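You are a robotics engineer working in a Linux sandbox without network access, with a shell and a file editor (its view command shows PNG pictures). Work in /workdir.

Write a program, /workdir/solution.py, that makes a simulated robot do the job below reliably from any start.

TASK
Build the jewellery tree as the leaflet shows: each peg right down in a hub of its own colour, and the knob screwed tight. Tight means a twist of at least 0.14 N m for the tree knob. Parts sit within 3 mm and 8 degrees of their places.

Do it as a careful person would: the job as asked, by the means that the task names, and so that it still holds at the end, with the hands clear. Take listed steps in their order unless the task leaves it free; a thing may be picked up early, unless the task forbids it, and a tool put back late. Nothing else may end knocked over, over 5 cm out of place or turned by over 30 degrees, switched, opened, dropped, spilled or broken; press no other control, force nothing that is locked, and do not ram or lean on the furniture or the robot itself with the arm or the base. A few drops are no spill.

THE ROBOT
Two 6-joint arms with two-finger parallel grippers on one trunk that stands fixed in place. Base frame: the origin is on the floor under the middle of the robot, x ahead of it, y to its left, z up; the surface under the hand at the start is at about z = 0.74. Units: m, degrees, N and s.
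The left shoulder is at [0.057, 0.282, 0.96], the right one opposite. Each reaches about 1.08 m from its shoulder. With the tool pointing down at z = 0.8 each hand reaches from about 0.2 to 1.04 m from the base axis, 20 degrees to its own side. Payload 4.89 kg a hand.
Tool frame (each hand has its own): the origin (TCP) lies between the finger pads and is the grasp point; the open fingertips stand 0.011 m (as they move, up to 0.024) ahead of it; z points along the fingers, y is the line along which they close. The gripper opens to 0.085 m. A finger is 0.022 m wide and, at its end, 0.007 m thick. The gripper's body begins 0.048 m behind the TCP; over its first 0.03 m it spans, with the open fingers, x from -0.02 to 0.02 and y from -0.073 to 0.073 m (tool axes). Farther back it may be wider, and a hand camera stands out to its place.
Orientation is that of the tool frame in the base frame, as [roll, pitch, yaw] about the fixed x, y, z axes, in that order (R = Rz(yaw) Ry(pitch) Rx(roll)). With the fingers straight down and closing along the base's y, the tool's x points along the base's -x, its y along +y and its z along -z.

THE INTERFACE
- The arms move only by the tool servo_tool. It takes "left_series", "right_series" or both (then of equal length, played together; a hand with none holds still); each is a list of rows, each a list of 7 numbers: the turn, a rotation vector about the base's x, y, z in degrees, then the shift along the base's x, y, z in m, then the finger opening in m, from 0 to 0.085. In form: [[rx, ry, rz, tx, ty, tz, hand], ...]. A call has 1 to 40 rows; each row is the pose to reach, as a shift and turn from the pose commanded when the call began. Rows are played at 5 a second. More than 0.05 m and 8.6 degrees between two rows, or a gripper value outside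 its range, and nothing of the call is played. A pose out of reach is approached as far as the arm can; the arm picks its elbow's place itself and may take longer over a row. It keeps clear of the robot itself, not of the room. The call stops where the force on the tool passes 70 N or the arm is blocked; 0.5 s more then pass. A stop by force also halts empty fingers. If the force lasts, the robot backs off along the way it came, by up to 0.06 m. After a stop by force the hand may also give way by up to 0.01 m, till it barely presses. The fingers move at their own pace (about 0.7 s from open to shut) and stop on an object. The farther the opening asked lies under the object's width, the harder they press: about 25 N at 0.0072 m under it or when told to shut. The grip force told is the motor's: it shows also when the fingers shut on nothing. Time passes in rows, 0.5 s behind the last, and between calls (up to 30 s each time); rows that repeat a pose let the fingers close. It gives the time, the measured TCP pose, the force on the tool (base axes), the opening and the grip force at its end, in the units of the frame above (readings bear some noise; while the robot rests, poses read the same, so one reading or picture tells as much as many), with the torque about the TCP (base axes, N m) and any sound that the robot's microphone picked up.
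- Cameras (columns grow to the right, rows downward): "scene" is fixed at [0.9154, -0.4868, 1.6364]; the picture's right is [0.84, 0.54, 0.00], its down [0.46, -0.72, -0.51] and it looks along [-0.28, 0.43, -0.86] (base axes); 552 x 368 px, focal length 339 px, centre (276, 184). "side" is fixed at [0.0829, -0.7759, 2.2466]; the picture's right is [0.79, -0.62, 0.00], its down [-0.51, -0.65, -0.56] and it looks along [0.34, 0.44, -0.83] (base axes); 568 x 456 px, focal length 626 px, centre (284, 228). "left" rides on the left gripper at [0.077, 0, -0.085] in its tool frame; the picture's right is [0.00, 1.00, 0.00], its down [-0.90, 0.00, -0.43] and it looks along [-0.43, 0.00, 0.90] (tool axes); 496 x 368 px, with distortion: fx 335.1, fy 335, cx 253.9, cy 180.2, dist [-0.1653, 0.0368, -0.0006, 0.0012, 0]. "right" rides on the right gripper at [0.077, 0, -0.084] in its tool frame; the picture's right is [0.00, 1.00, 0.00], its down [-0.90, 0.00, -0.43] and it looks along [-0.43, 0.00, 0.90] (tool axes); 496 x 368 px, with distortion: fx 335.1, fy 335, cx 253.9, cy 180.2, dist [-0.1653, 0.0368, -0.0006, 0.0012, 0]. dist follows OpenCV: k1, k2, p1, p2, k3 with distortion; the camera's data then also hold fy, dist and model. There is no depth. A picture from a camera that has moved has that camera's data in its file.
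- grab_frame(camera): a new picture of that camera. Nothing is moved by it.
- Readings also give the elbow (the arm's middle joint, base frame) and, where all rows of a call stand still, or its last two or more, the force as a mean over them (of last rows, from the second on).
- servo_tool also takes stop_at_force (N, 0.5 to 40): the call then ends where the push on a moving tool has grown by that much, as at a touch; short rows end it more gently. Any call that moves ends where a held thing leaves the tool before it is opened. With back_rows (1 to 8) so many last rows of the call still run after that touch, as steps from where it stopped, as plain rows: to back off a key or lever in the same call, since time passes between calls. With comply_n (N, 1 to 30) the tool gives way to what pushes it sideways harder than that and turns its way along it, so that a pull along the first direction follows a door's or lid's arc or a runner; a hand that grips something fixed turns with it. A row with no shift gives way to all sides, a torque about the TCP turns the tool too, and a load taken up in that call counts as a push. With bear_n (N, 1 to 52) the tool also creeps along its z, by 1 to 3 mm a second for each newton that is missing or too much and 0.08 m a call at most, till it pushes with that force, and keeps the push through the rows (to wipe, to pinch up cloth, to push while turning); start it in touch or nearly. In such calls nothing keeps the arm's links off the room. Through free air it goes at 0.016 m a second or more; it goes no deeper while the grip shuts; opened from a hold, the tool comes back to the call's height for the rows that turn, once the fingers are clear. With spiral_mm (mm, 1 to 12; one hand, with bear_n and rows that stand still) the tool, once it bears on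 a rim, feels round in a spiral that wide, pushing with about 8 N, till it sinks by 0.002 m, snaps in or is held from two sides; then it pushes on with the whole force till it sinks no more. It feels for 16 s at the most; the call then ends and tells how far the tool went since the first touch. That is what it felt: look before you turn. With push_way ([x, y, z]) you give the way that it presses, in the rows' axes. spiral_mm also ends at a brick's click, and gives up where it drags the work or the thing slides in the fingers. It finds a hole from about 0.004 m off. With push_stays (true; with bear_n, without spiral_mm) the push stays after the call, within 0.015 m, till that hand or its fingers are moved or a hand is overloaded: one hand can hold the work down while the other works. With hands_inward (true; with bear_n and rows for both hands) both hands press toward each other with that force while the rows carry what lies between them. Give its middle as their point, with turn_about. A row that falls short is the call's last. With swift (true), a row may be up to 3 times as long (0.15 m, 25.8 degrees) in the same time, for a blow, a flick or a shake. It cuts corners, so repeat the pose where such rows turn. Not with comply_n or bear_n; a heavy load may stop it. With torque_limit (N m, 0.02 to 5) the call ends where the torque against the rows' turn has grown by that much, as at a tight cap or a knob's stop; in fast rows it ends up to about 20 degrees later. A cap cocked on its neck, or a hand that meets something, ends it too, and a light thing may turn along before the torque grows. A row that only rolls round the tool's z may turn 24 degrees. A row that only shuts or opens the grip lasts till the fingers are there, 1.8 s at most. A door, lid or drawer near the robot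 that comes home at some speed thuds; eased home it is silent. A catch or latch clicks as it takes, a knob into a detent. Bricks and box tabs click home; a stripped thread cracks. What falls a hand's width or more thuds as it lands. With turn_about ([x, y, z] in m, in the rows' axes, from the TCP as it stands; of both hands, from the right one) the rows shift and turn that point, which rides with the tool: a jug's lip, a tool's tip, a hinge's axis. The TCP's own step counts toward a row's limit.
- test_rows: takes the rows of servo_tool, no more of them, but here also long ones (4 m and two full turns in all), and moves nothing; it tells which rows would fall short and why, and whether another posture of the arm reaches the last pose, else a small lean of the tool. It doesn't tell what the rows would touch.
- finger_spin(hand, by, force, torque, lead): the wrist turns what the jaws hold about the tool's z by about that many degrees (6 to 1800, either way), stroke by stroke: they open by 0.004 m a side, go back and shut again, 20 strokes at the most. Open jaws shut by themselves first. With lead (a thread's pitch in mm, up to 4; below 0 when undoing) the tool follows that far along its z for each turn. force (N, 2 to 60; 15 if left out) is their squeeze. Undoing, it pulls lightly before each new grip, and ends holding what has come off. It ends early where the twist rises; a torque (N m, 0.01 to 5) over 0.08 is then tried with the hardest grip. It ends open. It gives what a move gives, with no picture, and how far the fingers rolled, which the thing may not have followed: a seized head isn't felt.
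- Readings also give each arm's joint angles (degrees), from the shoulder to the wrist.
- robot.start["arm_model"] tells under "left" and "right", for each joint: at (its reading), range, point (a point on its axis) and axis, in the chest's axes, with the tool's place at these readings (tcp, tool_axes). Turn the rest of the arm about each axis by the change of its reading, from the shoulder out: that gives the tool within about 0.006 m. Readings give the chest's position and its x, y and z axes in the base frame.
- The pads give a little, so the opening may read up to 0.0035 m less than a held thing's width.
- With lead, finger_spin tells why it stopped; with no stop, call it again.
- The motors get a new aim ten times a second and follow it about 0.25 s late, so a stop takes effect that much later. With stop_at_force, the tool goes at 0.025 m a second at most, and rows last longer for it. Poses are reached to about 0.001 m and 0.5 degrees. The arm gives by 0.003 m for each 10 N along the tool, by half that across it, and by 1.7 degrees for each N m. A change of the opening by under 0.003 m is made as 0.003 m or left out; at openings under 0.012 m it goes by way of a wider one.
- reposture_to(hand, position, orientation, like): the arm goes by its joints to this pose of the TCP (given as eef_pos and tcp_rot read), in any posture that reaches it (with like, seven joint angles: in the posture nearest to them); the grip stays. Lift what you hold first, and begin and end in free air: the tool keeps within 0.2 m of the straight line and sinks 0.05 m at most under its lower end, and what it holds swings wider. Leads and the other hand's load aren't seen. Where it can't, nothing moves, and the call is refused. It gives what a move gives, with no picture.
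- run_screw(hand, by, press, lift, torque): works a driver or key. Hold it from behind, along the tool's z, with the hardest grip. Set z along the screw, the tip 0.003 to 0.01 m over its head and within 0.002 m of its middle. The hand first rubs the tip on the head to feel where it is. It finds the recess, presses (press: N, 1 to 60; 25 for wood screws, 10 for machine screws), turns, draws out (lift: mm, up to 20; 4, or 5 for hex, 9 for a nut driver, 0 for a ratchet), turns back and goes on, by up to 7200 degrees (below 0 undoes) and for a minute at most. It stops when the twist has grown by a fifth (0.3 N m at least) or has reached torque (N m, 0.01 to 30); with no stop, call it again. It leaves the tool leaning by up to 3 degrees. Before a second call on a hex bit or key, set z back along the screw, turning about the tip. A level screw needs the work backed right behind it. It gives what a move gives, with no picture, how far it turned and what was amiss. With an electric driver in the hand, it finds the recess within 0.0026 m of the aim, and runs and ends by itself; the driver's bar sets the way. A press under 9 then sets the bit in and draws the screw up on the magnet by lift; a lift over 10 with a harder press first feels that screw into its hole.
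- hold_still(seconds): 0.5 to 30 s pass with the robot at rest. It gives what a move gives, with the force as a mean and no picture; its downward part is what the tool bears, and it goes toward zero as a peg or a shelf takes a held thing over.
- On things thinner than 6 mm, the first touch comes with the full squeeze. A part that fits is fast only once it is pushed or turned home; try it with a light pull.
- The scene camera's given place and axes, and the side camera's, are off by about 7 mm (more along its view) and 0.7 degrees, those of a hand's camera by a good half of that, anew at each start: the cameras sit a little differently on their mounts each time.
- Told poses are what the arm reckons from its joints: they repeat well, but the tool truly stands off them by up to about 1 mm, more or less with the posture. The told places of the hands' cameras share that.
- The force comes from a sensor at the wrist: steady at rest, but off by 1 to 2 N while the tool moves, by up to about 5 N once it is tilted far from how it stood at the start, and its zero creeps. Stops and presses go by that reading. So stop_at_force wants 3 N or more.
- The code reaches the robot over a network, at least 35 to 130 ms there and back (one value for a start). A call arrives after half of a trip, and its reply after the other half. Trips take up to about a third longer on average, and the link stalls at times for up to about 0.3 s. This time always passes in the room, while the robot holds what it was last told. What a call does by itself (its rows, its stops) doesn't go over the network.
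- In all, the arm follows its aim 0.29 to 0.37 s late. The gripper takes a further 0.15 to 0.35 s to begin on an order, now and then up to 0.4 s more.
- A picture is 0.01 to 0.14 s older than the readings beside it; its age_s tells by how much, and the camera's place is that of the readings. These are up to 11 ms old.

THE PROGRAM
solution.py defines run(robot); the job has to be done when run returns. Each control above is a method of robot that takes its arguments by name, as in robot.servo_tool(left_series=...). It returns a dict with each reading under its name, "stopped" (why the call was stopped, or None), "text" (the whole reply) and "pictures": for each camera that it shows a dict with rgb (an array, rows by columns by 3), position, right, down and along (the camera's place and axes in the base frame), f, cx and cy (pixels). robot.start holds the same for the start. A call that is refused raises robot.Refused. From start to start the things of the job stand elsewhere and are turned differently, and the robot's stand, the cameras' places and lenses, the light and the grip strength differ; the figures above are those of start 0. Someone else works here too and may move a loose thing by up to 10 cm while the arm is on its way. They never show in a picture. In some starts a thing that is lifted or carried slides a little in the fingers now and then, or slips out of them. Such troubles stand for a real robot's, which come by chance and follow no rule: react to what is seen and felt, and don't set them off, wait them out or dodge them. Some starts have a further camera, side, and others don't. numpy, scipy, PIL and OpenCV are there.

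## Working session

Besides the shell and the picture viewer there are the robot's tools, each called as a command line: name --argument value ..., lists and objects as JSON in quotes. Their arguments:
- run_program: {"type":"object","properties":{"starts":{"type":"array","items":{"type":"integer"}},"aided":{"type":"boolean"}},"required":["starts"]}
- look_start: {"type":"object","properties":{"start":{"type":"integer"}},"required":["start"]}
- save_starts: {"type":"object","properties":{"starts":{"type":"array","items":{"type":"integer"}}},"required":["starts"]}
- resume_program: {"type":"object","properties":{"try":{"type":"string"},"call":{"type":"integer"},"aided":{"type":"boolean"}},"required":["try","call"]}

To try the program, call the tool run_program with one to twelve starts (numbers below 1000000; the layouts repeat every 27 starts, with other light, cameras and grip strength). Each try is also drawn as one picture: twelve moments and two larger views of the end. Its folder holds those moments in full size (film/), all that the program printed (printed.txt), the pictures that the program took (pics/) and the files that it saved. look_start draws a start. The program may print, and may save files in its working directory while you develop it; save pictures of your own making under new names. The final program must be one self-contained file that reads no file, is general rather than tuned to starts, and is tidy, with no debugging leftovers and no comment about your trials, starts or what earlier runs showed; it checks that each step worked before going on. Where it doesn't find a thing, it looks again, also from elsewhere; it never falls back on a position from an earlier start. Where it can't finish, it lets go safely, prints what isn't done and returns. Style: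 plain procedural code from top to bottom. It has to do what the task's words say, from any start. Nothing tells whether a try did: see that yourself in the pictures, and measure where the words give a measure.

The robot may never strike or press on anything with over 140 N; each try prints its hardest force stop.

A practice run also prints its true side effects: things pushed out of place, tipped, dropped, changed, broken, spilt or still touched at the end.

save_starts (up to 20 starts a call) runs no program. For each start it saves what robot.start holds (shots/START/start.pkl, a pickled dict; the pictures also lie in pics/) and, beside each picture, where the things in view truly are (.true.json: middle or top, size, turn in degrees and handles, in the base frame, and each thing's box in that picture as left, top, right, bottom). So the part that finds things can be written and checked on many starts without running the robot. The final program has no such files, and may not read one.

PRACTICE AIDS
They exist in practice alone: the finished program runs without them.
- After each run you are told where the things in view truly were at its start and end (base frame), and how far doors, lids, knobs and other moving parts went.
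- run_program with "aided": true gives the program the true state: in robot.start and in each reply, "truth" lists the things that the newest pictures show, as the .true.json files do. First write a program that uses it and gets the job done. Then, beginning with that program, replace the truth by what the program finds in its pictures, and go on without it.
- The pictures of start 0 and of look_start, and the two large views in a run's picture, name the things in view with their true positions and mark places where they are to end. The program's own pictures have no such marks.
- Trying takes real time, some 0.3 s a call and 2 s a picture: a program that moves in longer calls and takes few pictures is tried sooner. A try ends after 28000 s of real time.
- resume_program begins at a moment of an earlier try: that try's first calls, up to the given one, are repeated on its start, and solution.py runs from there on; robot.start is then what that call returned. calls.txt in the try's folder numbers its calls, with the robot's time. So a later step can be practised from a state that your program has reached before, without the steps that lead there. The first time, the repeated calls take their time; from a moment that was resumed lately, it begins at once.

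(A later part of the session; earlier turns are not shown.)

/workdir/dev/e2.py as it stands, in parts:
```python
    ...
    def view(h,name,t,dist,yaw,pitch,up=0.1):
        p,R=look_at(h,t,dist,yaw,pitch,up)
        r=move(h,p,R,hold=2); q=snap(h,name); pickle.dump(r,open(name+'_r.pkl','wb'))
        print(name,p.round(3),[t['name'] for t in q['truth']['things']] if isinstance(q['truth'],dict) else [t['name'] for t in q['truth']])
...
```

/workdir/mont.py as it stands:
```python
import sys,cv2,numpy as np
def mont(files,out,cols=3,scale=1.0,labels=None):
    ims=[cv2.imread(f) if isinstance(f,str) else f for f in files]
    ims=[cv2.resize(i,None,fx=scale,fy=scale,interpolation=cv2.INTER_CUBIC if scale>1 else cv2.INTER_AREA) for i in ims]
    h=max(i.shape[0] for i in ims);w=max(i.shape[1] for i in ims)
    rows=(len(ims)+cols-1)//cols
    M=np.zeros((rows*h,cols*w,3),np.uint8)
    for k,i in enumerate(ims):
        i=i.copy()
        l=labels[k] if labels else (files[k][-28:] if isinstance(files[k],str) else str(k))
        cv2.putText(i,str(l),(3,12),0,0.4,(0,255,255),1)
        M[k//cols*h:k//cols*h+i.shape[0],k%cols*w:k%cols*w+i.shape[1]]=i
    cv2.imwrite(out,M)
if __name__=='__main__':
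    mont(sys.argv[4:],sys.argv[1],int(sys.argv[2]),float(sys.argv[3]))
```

View /workdir/tmp/a.png

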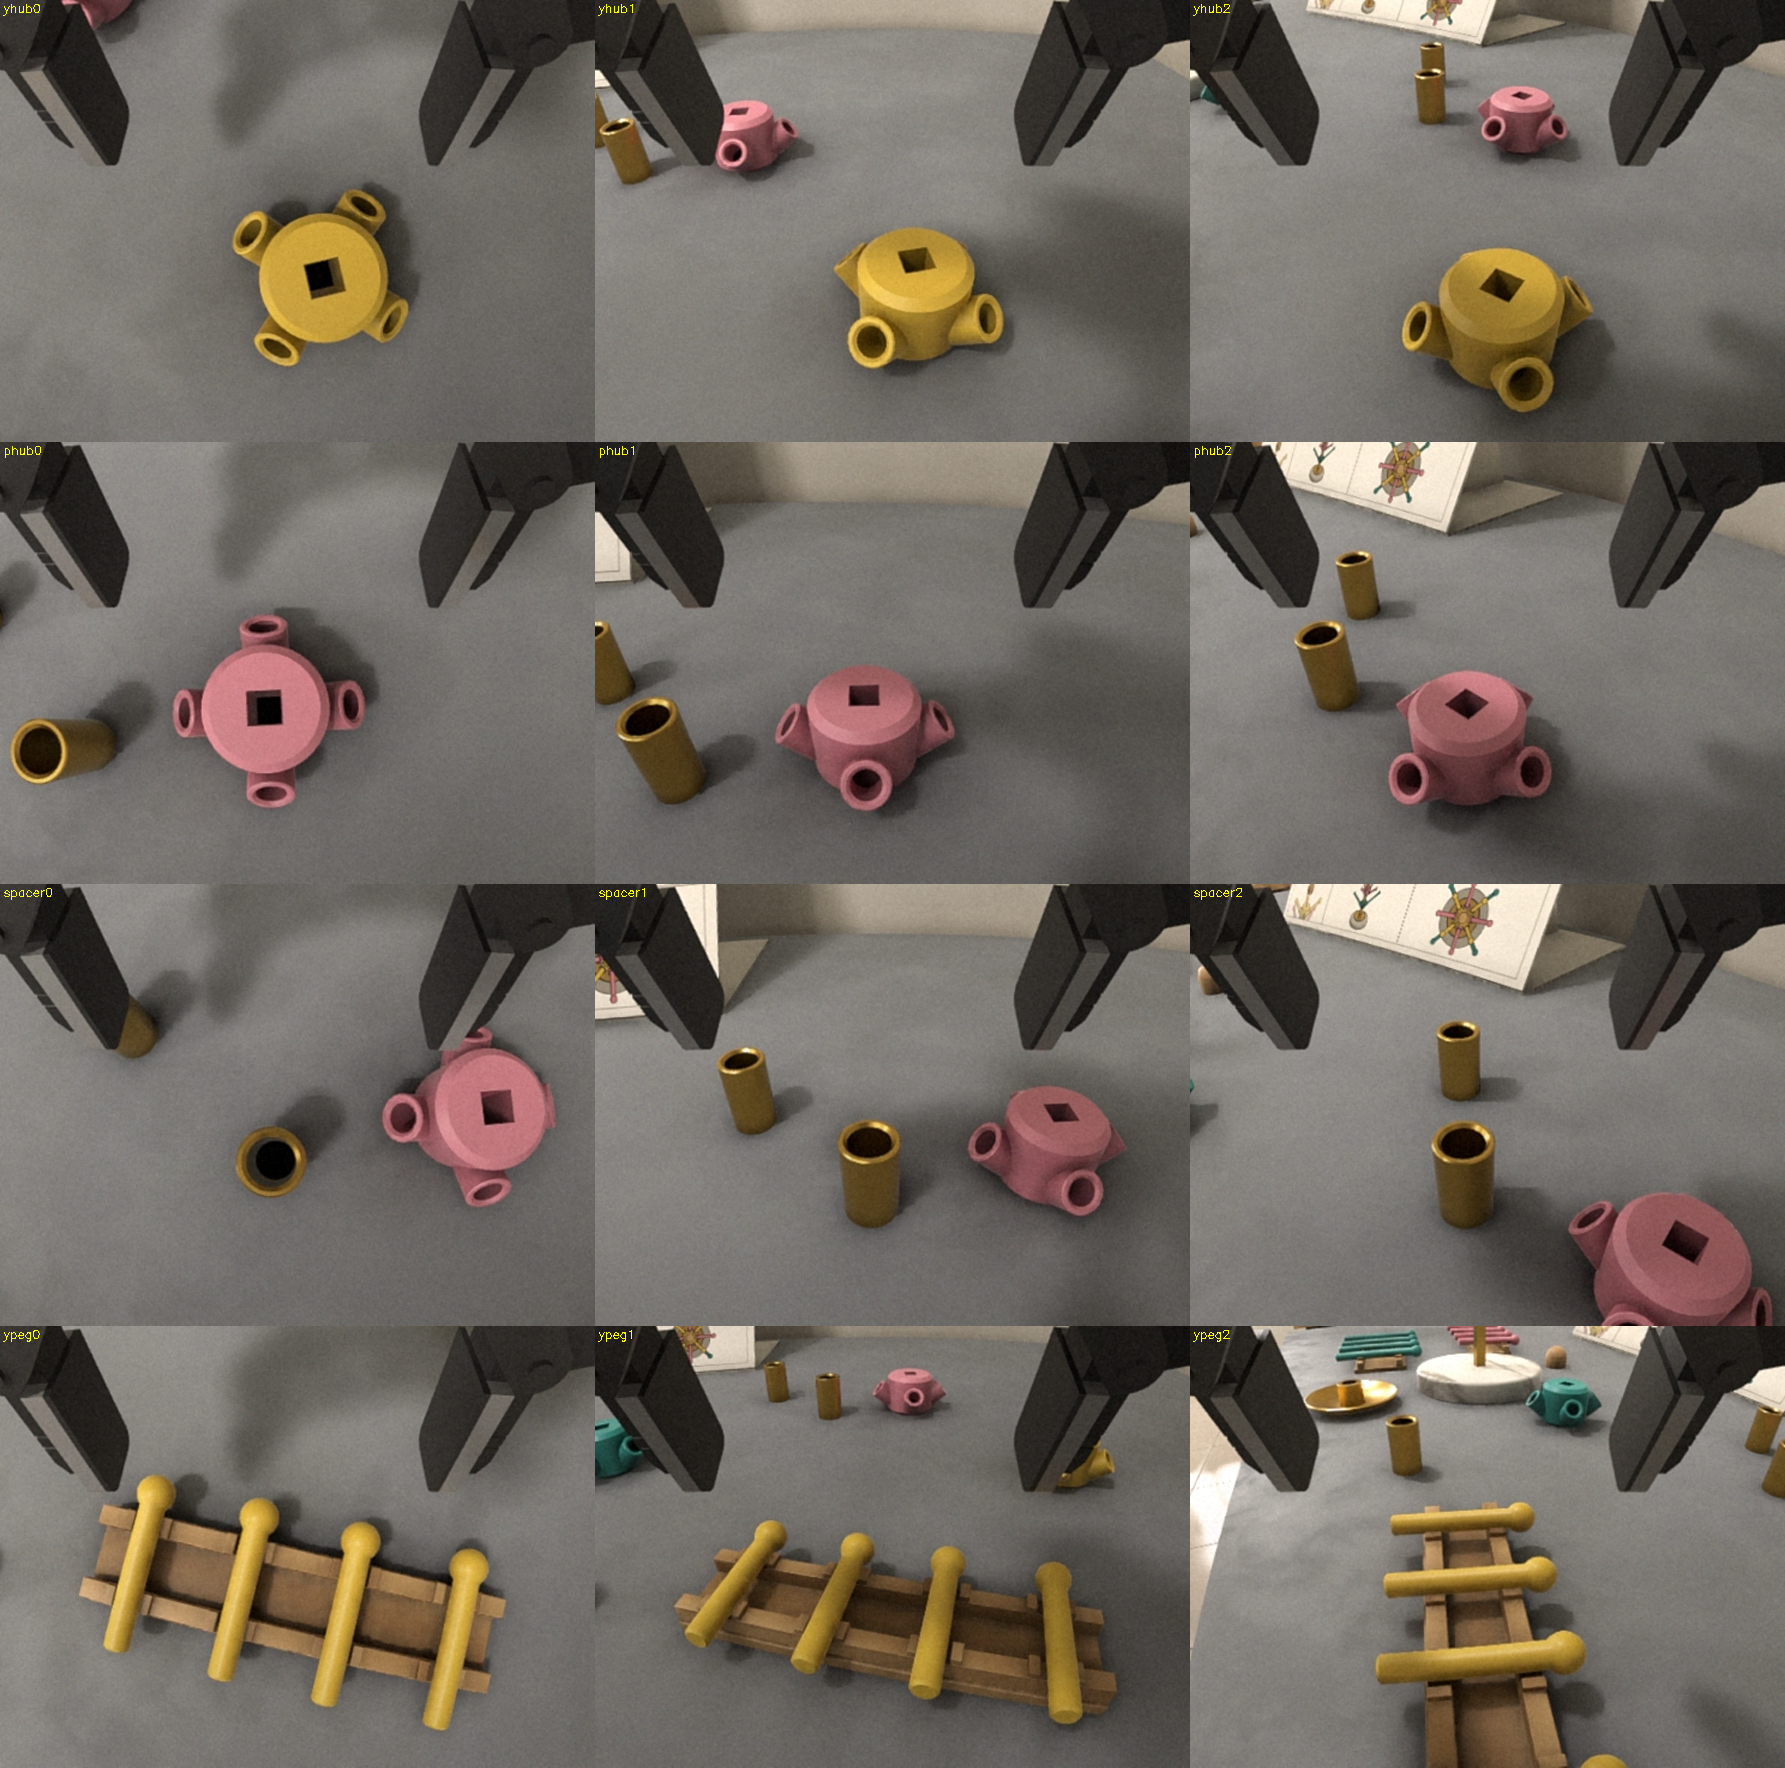

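View /workdir/tmp/b.png

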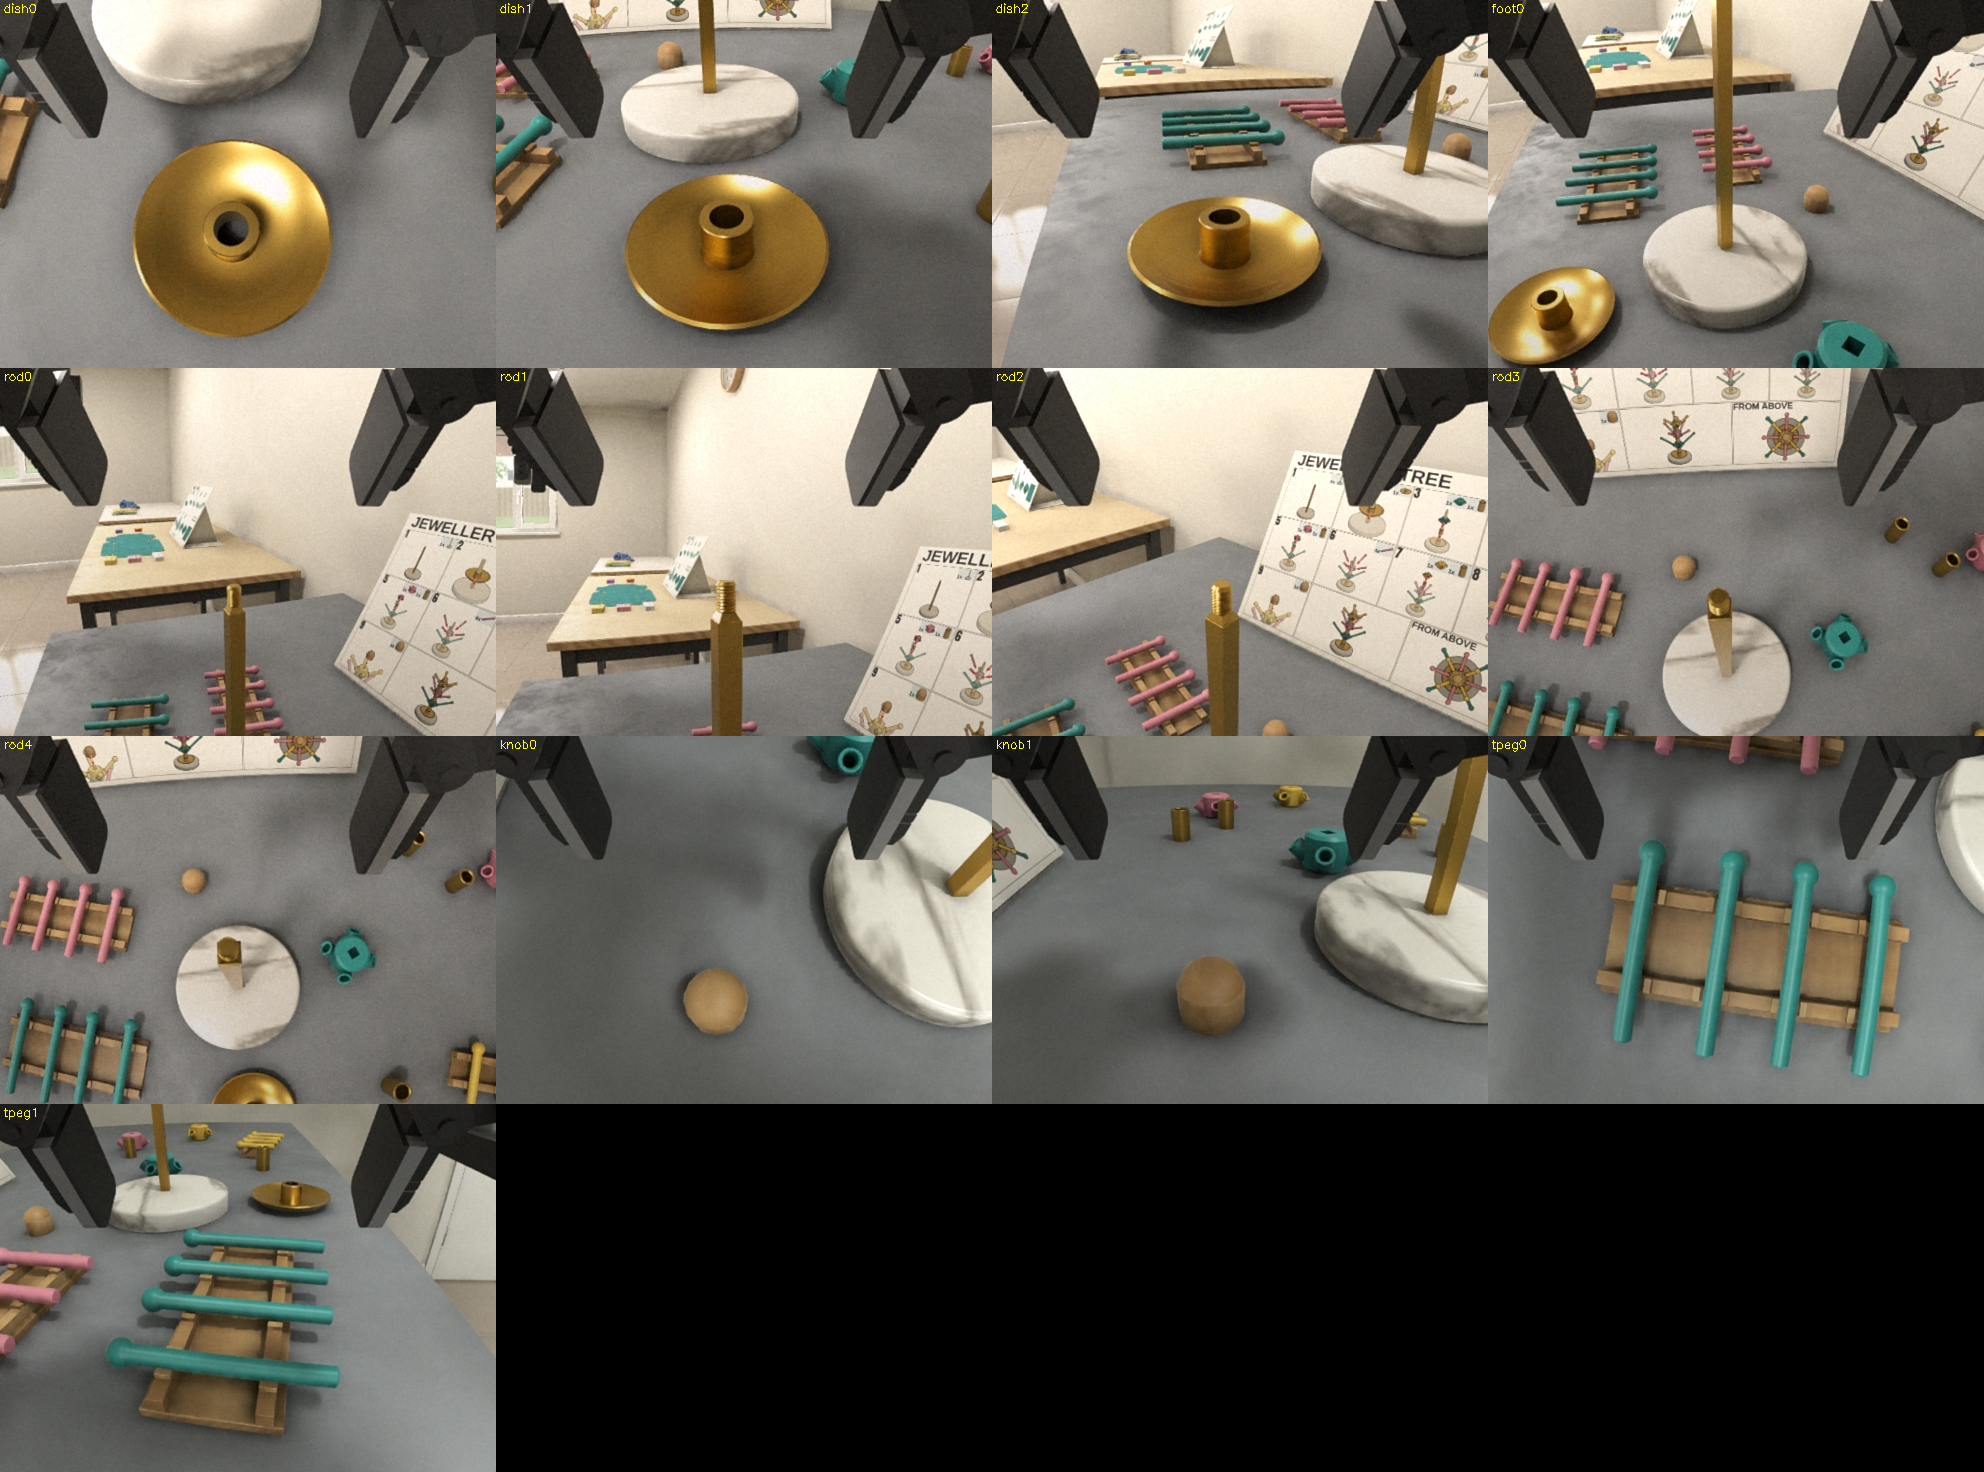

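```bash
cd /workdir/runs/005_start0; python3 - <<'E'
import cv2,sys,glob
sys.path.insert(0,'/workdir')
from mont import mont
f=lambda k,x,y,r: cv2.resize(cv2.rotate(cv2.imread(k+'.png'),cv2.ROTATE_180)[y-r:y+r,x-r:x+r],(500,500),interpolation=cv2.INTER_CUBIC)
mont([f('rod1',228,245,45),f('rod2',230,240,45),f('rod4',230,215,35),f('knob0',220,265,45),f('knob1',220,260,50),f('phub1',226,245,80)],'/workdir/tmp/a.png',3,1)
E
cd /workdir; python3 - <<'E'
import cv2,numpy as np,pickle,sys
from mont import mont
out=[];lab=[]
for s in range(27):
    d=pickle.load(open(f'shots/{s}/start.pkl','rb'))
    print(s,list(d['pictures']),d['left_eef_pos'],d['right_eef_pos'],d['chest position'],d['arm_model']['left']['point'][0],[ (round(p['f']),p['rgb'].shape[:2]) for k,p in d['pictures'].items() if k in('left','right')])
E
```

```text
0 ['scene', 'right', 'left', 'side'] [0.6119, 0.272, 1.061] [0.6351, -0.3078, 1.0945] [0.0, 0.0001, 0.96] [0.06, 0.42, 0.0] [(335, (368, 496)), (335, (368, 496))]
1 ['scene', 'right', 'left', 'side'] [0.6221, 0.2718, 1.0491] [0.5268, -0.1915, 1.0413] [0.0, 0.0001, 0.9602] [0.06, 0.42, 0.0] [(335, (368, 496)), (335, (368, 496))]
2 ['scene', 'right', 'left', 'side'] [0.5176, 0.2153, 1.0257] [0.5451, -0.2983, 1.0623] [0.0, 0.0, 0.9601] [0.06, 0.42, 0.0] [(335, (368, 496)), (335, (368, 496))]
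3 ['scene', 'right', 'left', 'side'] [0.6551, 0.2831, 1.0986] [0.507, -0.239, 1.0734] [-0.0001, 0.0, 0.9599] [0.06, 0.42, 0.0] [(335, (368, 496)), (335, (368, 496))]
4 ['scene', 'right', 'left', 'side'] [0.6703, 0.2537, 1.0132] [0.6175, -0.2627, 1.04] [0.0001, -0.0001, 0.96] [0.06, 0.42, 0.0] [(335, (368, 496)), (335, (368, 496))]
5 ['scene', 'right', 'left', 'side'] [0.4783, 0.2921, 1.0877] [0.6317, -0.1912, 1.0532] [-0.0, -0.0001, 0.96] [0.06, 0.42, 0.0] [(335, (368, 496)), (335, (368, 496))]
6 ['scene', 'right', 'left', 'side'] [0.5094, 0.3043, 1.0084] [0.5809, -0.138, 1.0354] [0.0001, 0.0001, 0.9601] [0.06, 0.42, 0.0] [(335, (368, 496)), (335, (368, 496))]
7 ['scene', 'right', 'left', 'side'] [0.6035, 0.4442, 1.0554] [0.5514, -0.1014, 1.0692] [0.0, 0.0002, 0.9601] [0.06, 0.42, 0.0] [(335, (368, 496)), (335, (368, 496))]
8 ['scene', 'right', 'left', 'side'] [0.6599, 0.3303, 1.0836] [0.5708, -0.2113, 1.0601] [-0.0, -0.0, 0.9599] [0.06, 0.42, 0.0] [(335, (368, 496)), (335, (368, 496))]
9 ['scene', 'right', 'left', 'side'] [0.6482, 0.3594, 1.0345] [0.5429, -0.1389, 1.0363] [0.0001, 0.0002, 0.96] [0.06, 0.42, 0.0] [(335, (368, 496)), (335, (368, 496))]
10 ['scene', 'right', 'left', 'side'] [0.6396, 0.2863, 1.0005] [0.5651, -0.2119, 1.0061] [0.0001, -0.0, 0.9602] [0.06, 0.42, 0.0] [(335, (368, 496)), (335, (368, 496))]
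11 ['scene', 'right', 'left', 'side'] [0.5711, 0.3942, 1.0475] [0.5533, -0.0891, 1.0159] [0.0, 0.0001, 0.96] [0.06, 0.42, 0.0] [(335, (368, 496)), (335, (368, 496))]
12 ['scene', 'right', 'left', 'side'] [0.5661, 0.2605, 1.0915] [0.5476, -0.1209, 1.0951] [0.0, -0.0003, 0.96] [0.06, 0.42, 0.0] [(335, (368, 496)), (335, (368, 496))]
13 ['scene', 'right', 'left', 'side'] [0.5452, 0.1301, 1.0655] [0.6594, -0.3241, 1.0292] [0.0, 0.0001, 0.96] [0.06, 0.42, 0.0] [(335, (368, 496)), (335, (368, 496))]
14 ['scene', 'right', 'left', 'side'] [0.589, 0.2531, 1.0802] [0.6301, -0.295, 1.0233] [-0.0, -0.0001, 0.96] [0.06, 0.42, 0.0] [(335, (368, 496)), (335, (368, 496))]
15 ['scene', 'right', 'left', 'side'] [0.6473, 0.4803, 1.0382] [0.5941, -0.1437, 1.0778] [-0.0001, -0.0003, 0.96] [0.06, 0.42, 0.0] [(335, (368, 496)), (335, (368, 496))]
16 ['scene', 'right', 'left', 'side'] [0.6594, 0.379, 1.0054] [0.6705, -0.2565, 1.0379] [0.0, -0.0001, 0.9599] [0.06, 0.42, 0.0] [(335, (368, 496)), (335, (368, 496))]
17 ['scene', 'right', 'left', 'side'] [0.4975, 0.2587, 1.0511] [0.546, -0.1255, 1.0857] [0.0001, 0.0, 0.9598] [0.06, 0.42, 0.0] [(335, (368, 496)), (335, (368, 496))]
18 ['scene', 'right', 'left', 'side'] [0.6188, 0.3674, 1.0279] [0.579, -0.2477, 1.0206] [0.0001, -0.0001, 0.9599] [0.06, 0.42, 0.0] [(335, (368, 496)), (335, (368, 496))]
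19 ['scene', 'right', 'left', 'side'] [0.5345, 0.1691, 1.0699] [0.6017, -0.3972, 1.1013] [0.0001, -0.0, 0.9602] [0.06, 0.42, 0.0] [(335, (368, 496)), (335, (368, 496))]
20 ['scene', 'right', 'left', 'side'] [0.5445, 0.1314, 1.0207] [0.5812, -0.3581, 1.079] [0.0002, -0.0, 0.9597] [0.06, 0.42, 0.0] [(335, (368, 496)), (335, (368, 496))]
21 ['scene', 'right', 'left', 'side'] [0.6086, 0.4749, 1.0272] [0.5821, -0.1095, 1.1002] [-0.0, 0.0001, 0.96] [0.06, 0.42, 0.0] [(335, (368, 496)), (335, (368, 496))]
22 ['scene', 'right', 'left', 'side'] [0.6814, 0.27, 1.0184] [0.511, -0.2292, 1.084] [-0.0, 0.0, 0.9601] [0.06, 0.42, 0.0] [(335, (368, 496)), (335, (368, 496))]
23 ['scene', 'right', 'left', 'side'] [0.5275, 0.1911, 1.0744] [0.6964, -0.3309, 1.0092] [-0.0, 0.0, 0.9602] [0.06, 0.42, 0.0] [(335, (368, 496)), (335, (368, 496))]
24 ['scene', 'right', 'left', 'side'] [0.4988, 0.2558, 1.083] [0.5337, -0.1707, 1.0995] [-0.0, 0.0001, 0.96] [0.06, 0.42, 0.0] [(335, (368, 496)), (335, (368, 496))]
25 ['scene', 'right', 'left', 'side'] [0.6394, 0.3078, 1.0953] [0.6372, -0.1294, 1.0231] [-0.0001, 0.0002, 0.9599] [0.06, 0.42, 0.0] [(335, (368, 496)), (335, (368, 496))]
26 ['scene', 'right', 'left', 'side'] [0.6202, 0.2885, 1.0774] [0.5307, -0.1813, 1.0097] [0.0001, 0.0002, 0.96] [0.06, 0.42, 0.0] [(335, (368, 496)), (335, (368, 496))]
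```

View /workdir/tmp/a.png

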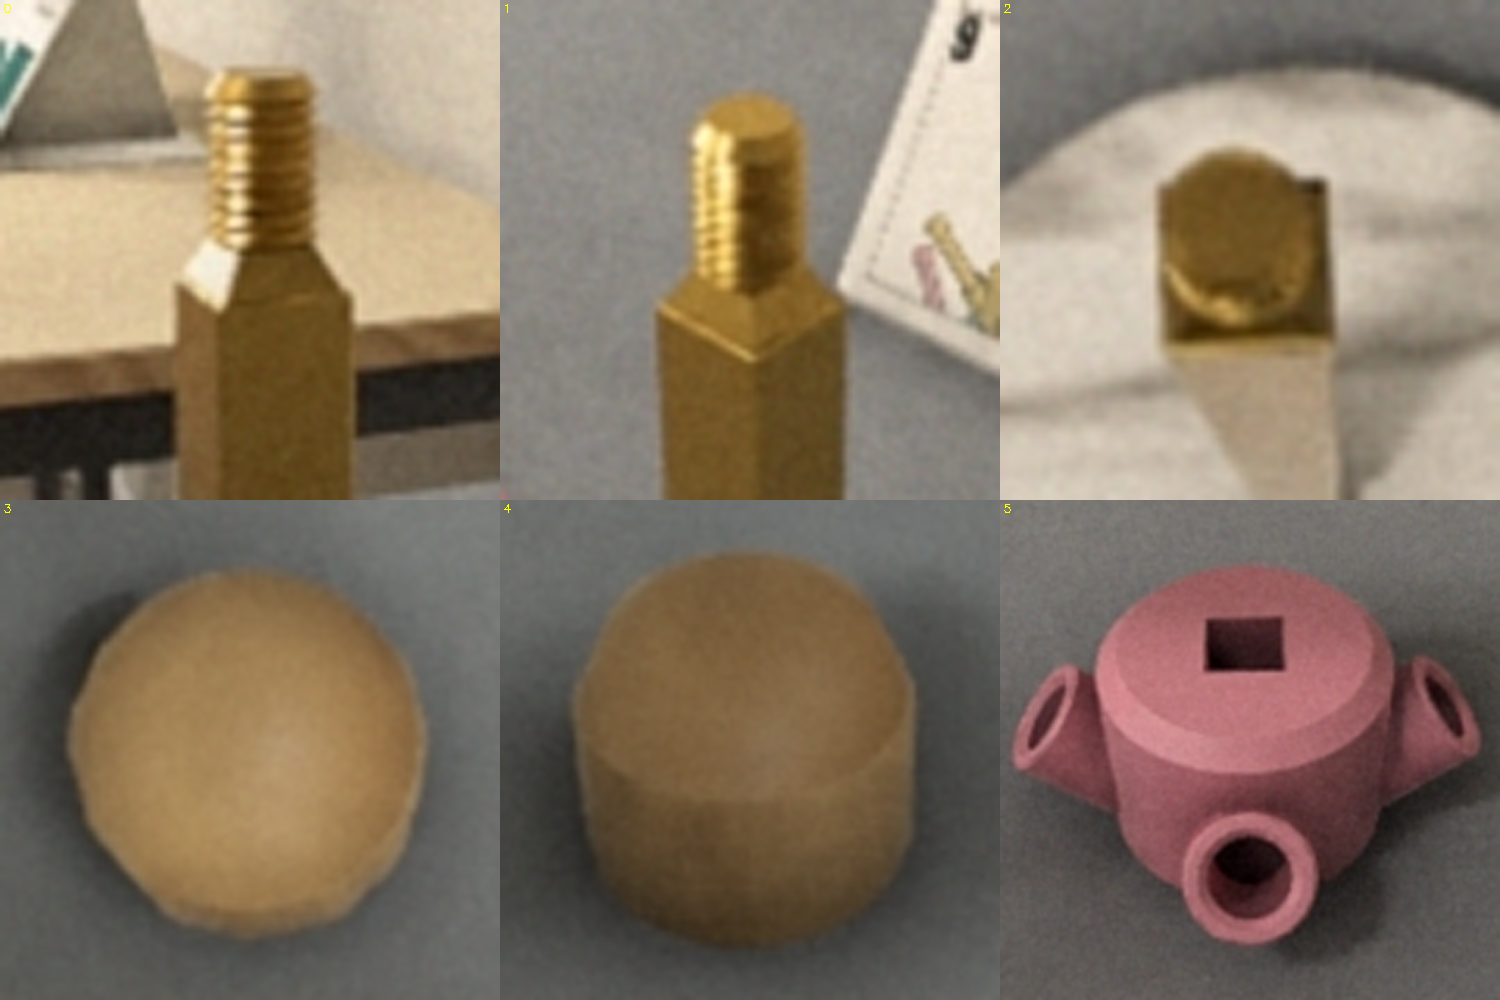

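```bash
cd /workdir; cat > dev/vis.py <<'E'
import math
import cv2
import numpy as np
from scipy.ndimage import map_coordinates
from scipy.spatial.transform import Rotation

X, Y, Z = np.eye(3)
norm = np.linalg.norm

def unit(v):
    v = np.asarray(v, float)
    return v / np.maximum(norm(v, axis=-1, keepdims=True), 1e-12)

def turn(axis, degrees):
    return Rotation.from_rotvec(np.asarray(axis, float) * degrees, degrees=True).as_matrix()

def frame(R=np.eye(3), p=(0, 0, 0)):
    T = np.eye(4)
    T[:3, :3], T[:3, 3] = R, p
    return T

def nudge(x):
    return frame(turn(x[3:6], 1), x[:3])

def inverse(T):
    return frame(T[:3, :3].T, -T[:3, :3].T @ T[:3, 3])

def apply(T, P):
    return np.asarray(P) @ T[:3, :3].T + T[:3, 3]

def across(axis):
    u = unit(np.cross(axis, X if abs(axis[0]) < 0.8 else Y))
    return u, np.cross(axis, u)

def make_view(pic):
    axes = np.array([pic['right'], pic['down'], pic['along']], float).T
    rgb = np.asarray(pic['rgb'], np.float32)
    return dict(told=frame(Rotation.from_matrix(axes).as_matrix(), pic['position']), rgb=rgb,
                smooth=cv2.GaussianBlur(rgb, (0, 0), 0.6),
                K=np.array([[pic['f'], 0, pic['cx']], [0, pic.get('fy', pic['f']), pic['cy']], [0, 0, 1.0]]),
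                dist=np.array(pic.get('dist', np.zeros(5)), float))

def pixels(view, P):
    z = np.maximum(P[..., 2], 1e-3)
    x, y = np.clip(P[..., 0] / z, -1.5, 1.5), np.clip(P[..., 1] / z, -1.5, 1.5)
    k1, k2, p1, p2, k3 = view['dist']
    r2 = x * x + y * y
    g = 1 + r2 * (k1 + r2 * (k2 + r2 * k3))
    K = view['K']
    return np.stack([K[0, 0] * (x * g + 2 * p1 * x * y + p2 * (r2 + 2 * x * x)) + K[0, 2],
                     K[1, 1] * (y * g + p1 * (r2 + 2 * y * y) + 2 * p2 * x * y) + K[1, 2]], -1)

def rays(view, uv):
    uv = np.asarray(uv, float).reshape(-1, 1, 2)
    xy = cv2.undistortPointsIter(uv, view['K'], view['dist'], None, None, (3, 20, 1e-6)).reshape(-1, 2)
    return unit(np.c_[xy, np.ones(len(xy))])

def sample(image, uv):
    flat = np.ascontiguousarray(uv.reshape(-1, 2)[:, ::-1].T)
    if image.ndim == 2:
        return map_coordinates(image, flat, order=1, mode='nearest').reshape(uv.shape[:-1])
    return np.stack([sample(image[..., k], uv) for k in range(image.shape[2])], -1)

def cone(a, b, ra, rb=None, rims=(1, 1), sides=1):
    return dict(kind='cone', a=np.array(a, float), b=np.array(b, float), ra=ra, rb=ra if rb is None else rb, rims=rims, sides=sides)
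def ball(c, r):
    return dict(kind='ball', a=np.array(c, float), ra=r)
def block(T, half):
    return dict(kind='block', T=T, half=np.array(half, float))
def ring(c, axis, r):
    return dict(kind='ring', a=np.array(c, float), axis=np.array(axis, float), ra=r)
def line(a, b, n=8):
    return dict(kind='line', a=np.array(a, float), b=np.array(b, float), n=n)

def depth(solids, eye, dirs, shrink=0.0):
    best = np.full(len(dirs), np.inf)
    with np.errstate(divide='ignore', invalid='ignore'):
        for s in solids:
            if s['kind'] == 'ball':
                o = s['a'] - eye
                m = dirs @ o
                t = m - np.sqrt(m * m - o @ o + (s['ra'] - shrink) ** 2)
            elif s['kind'] == 'block':
                o, d = apply(inverse(s['T']), eye), dirs @ s['T'][:3, :3]
                t1, t2 = (shrink - s['half'] - o) / d, (s['half'] - shrink - o) / d
                t, far = np.minimum(t1, t2).max(1), np.maximum(t1, t2).min(1)
                t = np.where(t < far, t, np.nan)
            elif s['kind'] == 'cone':
                length = norm(s['b'] - s['a'])
                w = (s['b'] - s['a']) / length
                k = (s['rb'] - s['ra']) / length
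                o = eye - s['a']
                oz, dz = o @ w, dirs @ w
                r0 = s['ra'] - shrink + k * oz
                A = 1 - dz * dz * (1 + k * k)
                B = dirs @ o - oz * dz - r0 * k * dz
                C = o @ o - oz * oz - r0 * r0
                root = np.sqrt(B * B - A * C)
                t = np.full(len(dirs), np.nan)
                for q in ((-B - root) / A, (-B + root) / A):
                    h = oz + q * dz
                    t = np.fmin(t, np.where((h > shrink) & (h < length - shrink), q, np.nan))
                for h in (shrink, length - shrink):
                    q = (h - oz) / dz
                    t = np.fmin(t, np.where(A * q * q + 2 * B * q + C < 0, q, np.nan))
            else:
                continue
            best = np.fmin(best, np.where(t > 0, t, np.nan))
    return best

def contours(solids, eye):
    P, T = [], []
    def circle(c, axis, r, size):
        u, v = across(axis)
        a = np.linspace(0, 2 * np.pi, 24 if size < 0.0095 else 48 if size < 0.03 else 96, endpoint=False)[:, None]
        P.append(c + r * (np.cos(a) * u + np.sin(a) * v))
        T.append(np.cos(a) * v - np.sin(a) * u)
    def segment(a, b, n):
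        P.append(a + (b - a) * ((np.arange(n) + 0.5) / n)[:, None])
        T.append(np.tile(unit(b - a), (n, 1)))
    for s in solids:
        if s['kind'] == 'ring':
            circle(s['a'], s['axis'], s['ra'], s['ra'])
        elif s['kind'] == 'line':
            segment(s['a'], s['b'], s['n'])
        elif s['kind'] == 'ball':
            o = eye - s['a']
            q = s['ra'] ** 2 / (o @ o)
            circle(s['a'] + o * q, unit(o), s['ra'] * math.sqrt(max(1 - q, 0)), s['ra'])
        elif s['kind'] == 'cone':
            length = norm(s['b'] - s['a'])
            w = (s['b'] - s['a']) / length
            for c, r, shown in zip((s['a'], s['b']), (s['ra'], s['rb']), s['rims']):
                if shown:
                    circle(c, w, r, r)
            if s['sides']:
                o = eye - s['a']
                radial = o - (o @ w) * w
                cos = np.clip((s['ra'] + (s['rb'] - s['ra']) * (o @ w) / length) / max(norm(radial), 1e-9), -1, 1)
                u = unit(radial)
                for sign in (1, -1):
                    n = cos * u + sign * math.sqrt(1 - cos * cos) * np.cross(w, u)
                    segment(s['a'] + s['ra'] * n, s['b'] + s['rb'] * n, s['sides'])
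    return np.concatenate(P), np.concatenate(T)

def outline(view, solids, T, hidden_by=()):
    """T: object -> camera"""
    eye = inverse(T)[:3, 3]
    P, tangent = contours(solids, eye)
    C = apply(T, P)
    uv = pixels(view, C)
    t = unit(pixels(view, apply(T, P + 1e-4 * tangent)) - uv)
    n = np.c_[t[:, 1], -t[:, 0]]
    far = norm(C, axis=1)
    rows, cols = view['rgb'].shape[:2]
    ok = (C[:, 2] > 0.02) & (uv > 4).all(1) & (uv < [cols - 5, rows - 5]).all(1)
    ok &= depth(solids, eye, unit(P - eye), 0.0001) > far - 0.001
    sides = [rays(view, uv + k * n) for k in (2.0, -2.0)]
    plus, minus = (np.isfinite(depth(solids, eye, d @ T[:3, :3])) for d in sides)
    for others, U in hidden_by:
        for d in sides:
            ok &= depth(others, inverse(U)[:3, 3], d @ U[:3, :3]) > far
    n[plus & ~minus] *= -1
    return dict(P=P[ok], uv=uv[ok], n=n[ok], outer=(plus != minus)[ok], ok=ok)

def find_edges(view, line_, reach):
    uv, n = line_['uv'], line_['n']
    t = np.c_[-n[:, 1], n[:, 0]]
    s = np.arange(-reach - 1, reach + 1.01, 0.25)
    grid = uv[:, None, None] + s[None, :, None, None] * n[:, None, None] + np.array([-1., 0, 1])[None, None, :, None] * t[:, None, None]
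    profile = sample(view['smooth'], grid).mean(2)
    g = profile[:, 6:] - profile[:, :-6]
    s = s[3:-3]
    grey = g.mean(2)
    power = np.sqrt(grey ** 2 + 2.0 * ((g - grey[..., None]) ** 2).sum(2))
    peak = (power[:, 1:-1] >= power[:, :-2]) & (power[:, 1:-1] > power[:, 2:])
    k = 1 + np.argmax(peak * power[:, 1:-1] * np.exp(-0.5 * (s[1:-1] / reach) ** 2), 1)
    i = np.arange(len(k))
    a, b, c = power[i, k - 1], power[i, k], power[i, k + 1]
    offset = s[k] + 0.125 * np.clip((a - c) / np.minimum(a - 2 * b + c, -1e-6), -1, 1)
    return offset, b * peak[i, k - 1]
E
cat > dev/shapefit.py <<'E'
import sys,pickle; sys.path.insert(0,'/workdir/dev'); sys.path.insert(0,'/workdir')
from vis import *
from mont import mont
def load(f,h):
    return make_view(pickle.load(open(f,'rb'))['pictures'][h])
def hub(q,off):
    R,H,ch,cv,r0,z0,el,L,ro,ri,hole=[q[k] for k in 'hR hH hch hcv sr sz sel sL sro sri hole'.split()]
    S=[cone([0,0,0],[0,0,H-cv],R,sides=8),cone([0,0,H-cv],[0,0,H],R,R-ch,rims=(0,1),sides=0)]
    for k in range(4):
        Rz=turn(Z,off+90*k); d=Rz@[math.cos(math.radians(el)),0,math.sin(math.radians(el))]; m=Rz@[r0,0,z0]
        S+=[cone(m-L*d,m,ro,rims=(0,1),sides=8),ring(m,d,ri)]
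        Rz=turn(Z,90*k); S.append(line(Rz@[hole/2,-hole*.42,H],Rz@[hole/2,hole*.42,H]))
    return S
def spacer(q): return [cone([0,0,0],[0,0,q['pH']-.0007],q['pR'],rims=(1,0),sides=16),cone([0,0,q['pH']-.0007],[0,0,q['pH']],q['pR'],q['pR']-.0007,rims=(0,0),sides=0),ring([0,0,q['pH']-.0004],Z,q['pR']-.0002),ring([0,0,q['pH']-.0003],Z,q['pri'])]
def dish(q): return [cone([0,0,q['dz']-.001],[0,0,q['dz']],q['dR'],rims=(0,1),sides=0),cone([0,0,q['dz']],[0,0,q['dH']],q['db'],rims=(0,1),sides=6),ring([0,0,q['dH']],Z,q['dri'])]
def foot(q):
    a=q['a']/2; S=[cone([0,0,0],[0,0,q['fH']],q['fR'],sides=4),block(frame(p=[0,0,q['sh']/2]),[a,a,q['sh']/2]),cone([0,0,q['sh']],[0,0,q['top']-.0005],q['st'],rims=(0,1),sides=8)]
    for k in range(4):
        Rz=turn(Z,90*k); S+=[line(Rz@[a,a,.03],Rz@[a,a,q['sh']],80),line(Rz@[a,-a,q['sh']],Rz@[a,a,q['sh']],5)]
    return S
def peg(q,L): return [cone([0,0,0],[0,0,L-q['gb']],q['gr'],rims=(1,0),sides=30),ball([0,0,L-q['gb']],q['gb'])]
def knob(q): return [cone([0,0,0],[0,0,q['kH']],q['kR'],rims=(1,0),sides=8),ball([0,0,q['kz']],q['kb'])]
q=dict(hR=.021,hH=.034,hch=.003,hcv=.003,sr=.030,sz=.020,sel=30,sL=.02,sro=.0075,sri=.005,hole=.0112,pH=.036,pR=.0103,pri=.0078,dz=.01,dR=.046,dH=.024,db=.0115,dri=.0075,
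 a=.01,fH=.02,fR=.068,sh=.252,top=.268,st=.004,gr=.0045,gb=.007,kH=.016,kR=.0145,kz=.015,kb=.014,Ly=.07,Lt=.11)
for h in 'rl':
    for k in range(6): q[f'{h}{k}']=0.
D='/workdir/runs/005_start0/'
objs={}
def add(name,build,x,y,yaw,views,z=0.74,lying=False,h='right'):
    q[name+'x'],q[name+'y'],q[name+'w'],q[name+'z']=x,y,yaw,z
    objs[name]=(build,lying,[(load(D+v+'.pkl',h),h[0],v) for v in views])
def place(q,name):
    R=turn(Z,q[name+'w'])
    if objs[name][1]: R=R@turn(Y,90)
    return frame(R,[q[name+'x'],q[name+'y'],q[name+'z'] if objs[name][1] else q['table']])
q['table']=.74
def toc(q,name,v,h): return inverse(v['told']@nudge([q[f'{h}{k}'] for k in range(6)]))@place(q,name)
def draw(out):
    ims=[]
    for name,(b,_,vs) in objs.items():
        for v,h,vn in vs:
            o=outline(v,b(q),toc(q,name,v,h)); im=cv2.resize(v['rgb'][:,:,::-1].astype(np.uint8),None,fx=3,fy=3,interpolation=cv2.INTER_CUBIC)
            for p,ou in zip(o['uv'],o['outer']): cv2.circle(im,(int(p[0]*3+1.5),int(p[1]*3+1.5)),1,(0,255,0) if ou else (255,0,0),-1)
            c=(o['uv'].min(0)+o['uv'].max(0))/2*3; r=int(max(np.ptp(o['uv'],axis=0))*1.5+30)
            ims.append(cv2.resize(cv2.getRectSubPix(im,(2*r,2*r),tuple(c))[::-1,::-1],(330,330),interpolation=cv2.INTER_AREA))
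    mont(ims,out,6)
def solve(free,reach,it=3):
    for _ in range(it):
        obs=[]
        for name,(b,_,vs) in objs.items():
            for v,h,vn in vs:
                o=outline(v,b(q),toc(q,name,v,h)); off,pw=find_edges(v,o,reach)
                obs.append((name,b,v,h,o,off,np.clip((pw-4)/12,0,1)))
        def res(q):
            out=[]
            for name,b,v,h,o,off,w in obs:
                T=toc(q,name,v,h); P,_=contours(b(q),inverse(T)[:3,3])
                out.append(((pixels(v,apply(T,P[o['ok']]))-o['uv'])*o['n']).sum(1)-off)
            return np.concatenate(out)
        sc=np.array([1. if k[-1]=='w' or k=='sel' or k[1:] in('3','4','5') else .001 for k in free])
        r0=res(q); J=np.array([(res({**q,k:q[k]+s*.005})-r0)/.005 for k,s in zip(free,sc)]).T
        w0=np.concatenate([o[-1] for o in obs]); dx=np.zeros(len(free))
        for _ in range(10):
            r=r0+J@dx; w=w0/(1+(r/(.2*reach))**2)
            H=J.T@(J*w[:,None])+np.eye(len(free))*.3; dx=-np.linalg.solve(H,J.T@(w*r0))
        for k,s,d in zip(free,sc,dx): q[k]+=s*d
    print('reach',reach,'median',np.median(abs(r[w0>.5])))
    return dict(zip(free,np.sqrt(np.diag(np.linalg.inv(H)))*.3))
if __name__=='__main__':
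    add('phub',lambda q:hub(q,0),.854,-.336,5,['phub0','phub1','phub2','spacer0','spacer1'])
    add('sp',spacer,.838,-.265,0,['spacer0','spacer1','spacer2','phub0','phub1','phub2'])
    add('dish',dish,.572,0,0,['dish0','dish1','dish2'])
    add('foot',foot,.712,.017,2,['foot0','rod0','rod1','rod2','rod3','rod4','dish1'])
    add('yp',lambda q:peg(q,q['Ly']),.606-.035*math.cos(math.radians(-13)),-.255-.035*math.sin(math.radians(-13)),-13,['ypeg0','ypeg1','ypeg2'],z=.759,lying=True)
    he=[f'r{k}' for k in range(6)]
    ps=[n+k for n in objs for k in 'xyw']+['ypz']
    solve(he[:3],12); solve(he,10); solve(he,7); solve(he+ps,5)
    sh='hR hch hcv sr sz sel sro sri hole pR pri dz db dri a fH fR sh top st gr gb Ly hH pH dH dR'.split()
    solve(he+ps+sh[:-4],4); solve(he+ps+sh[:-4],3);  sd=solve(he+ps+sh+['table'],2,5)
    for k in sd: print(k, round(q[k]*(1 if k[-1]=='w' or k=='sel' or k[1:] in('3','4','5') else 1000),2),'+-',round(sd[k],2),end='; ')
    draw('/workdir/tmp/a.png'); pickle.dump(q,open('/workdir/tmp/q.pkl','wb'))
E
time python3 dev/shapefit.py
```

```text
reach 12 median 1.742049535701194
reach 10 median 1.4447277449874147
reach 7 median 1.2159564283039637
reach 5 median 0.8559054617872967
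reach 4 median 0.34730947889438846
reach 3 median 0.31644848722743074
reach 2 median 0.2894069749099761
r0 -5.24 +- 0.02; r1 3.42 +- 0.03; r2 8.73 +- 0.03; r3 -0.44 +- 0.01; r4 0.27 +- 0.01; r5 -0.26 +- 0.01; phubx 853.91 +- 0.02; phuby -335.46 +- 0.02; phubw 4.72 +- 0.02; spx 837.17 +- 0.02; spy -263.84 +- 0.02; spw -0.0 +- 0.55; dishx 571.99 +- 0.02; dishy 0.57 +- 0.02; dishw -0.01 +- 0.55; footx 711.22 +- 0.02; footy 17.44 +- 0.02; footw 2.53 +- 0.11; ypx 572.77 +- 0.04; ypy -246.42 +- 0.04; ypw -13.39 +- 0.04; ypz 759.1 +- 0.05; hR 19.98 +- 0.01; hch 3.03 +- 0.02; hcv 3.06 +- 0.03; sr 28.25 +- 0.01; sz 20.69 +- 0.04; sel 40.89 +- 0.12; sro 8.15 +- 0.01; sri 5.0 +- 0.01; hole 10.53 +- 0.03; pR 10.44 +- 0.01; pri 7.38 +- 0.02; dz 11.48 +- 0.04; db 11.77 +- 0.02; dri 7.4 +- 0.02; a 9.67 +- 0.01; fH 19.91 +- 0.06; fR 67.39 +- 0.02; sh 252.09 +- 0.05; top 266.6 +- 0.05; st 3.85 +- 0.01; gr 4.97 +- 0.01; gb 7.42 +- 0.03; Ly 69.08 +- 0.06; hH 33.45 +- 0.04; pH 35.03 +- 0.04; dH 23.48 +- 0.05; dR 45.81 +- 0.02; table 740.72 +- 0.04; 
real	0m14.615s
user	0m15.712s
sys	0m0.342s
```

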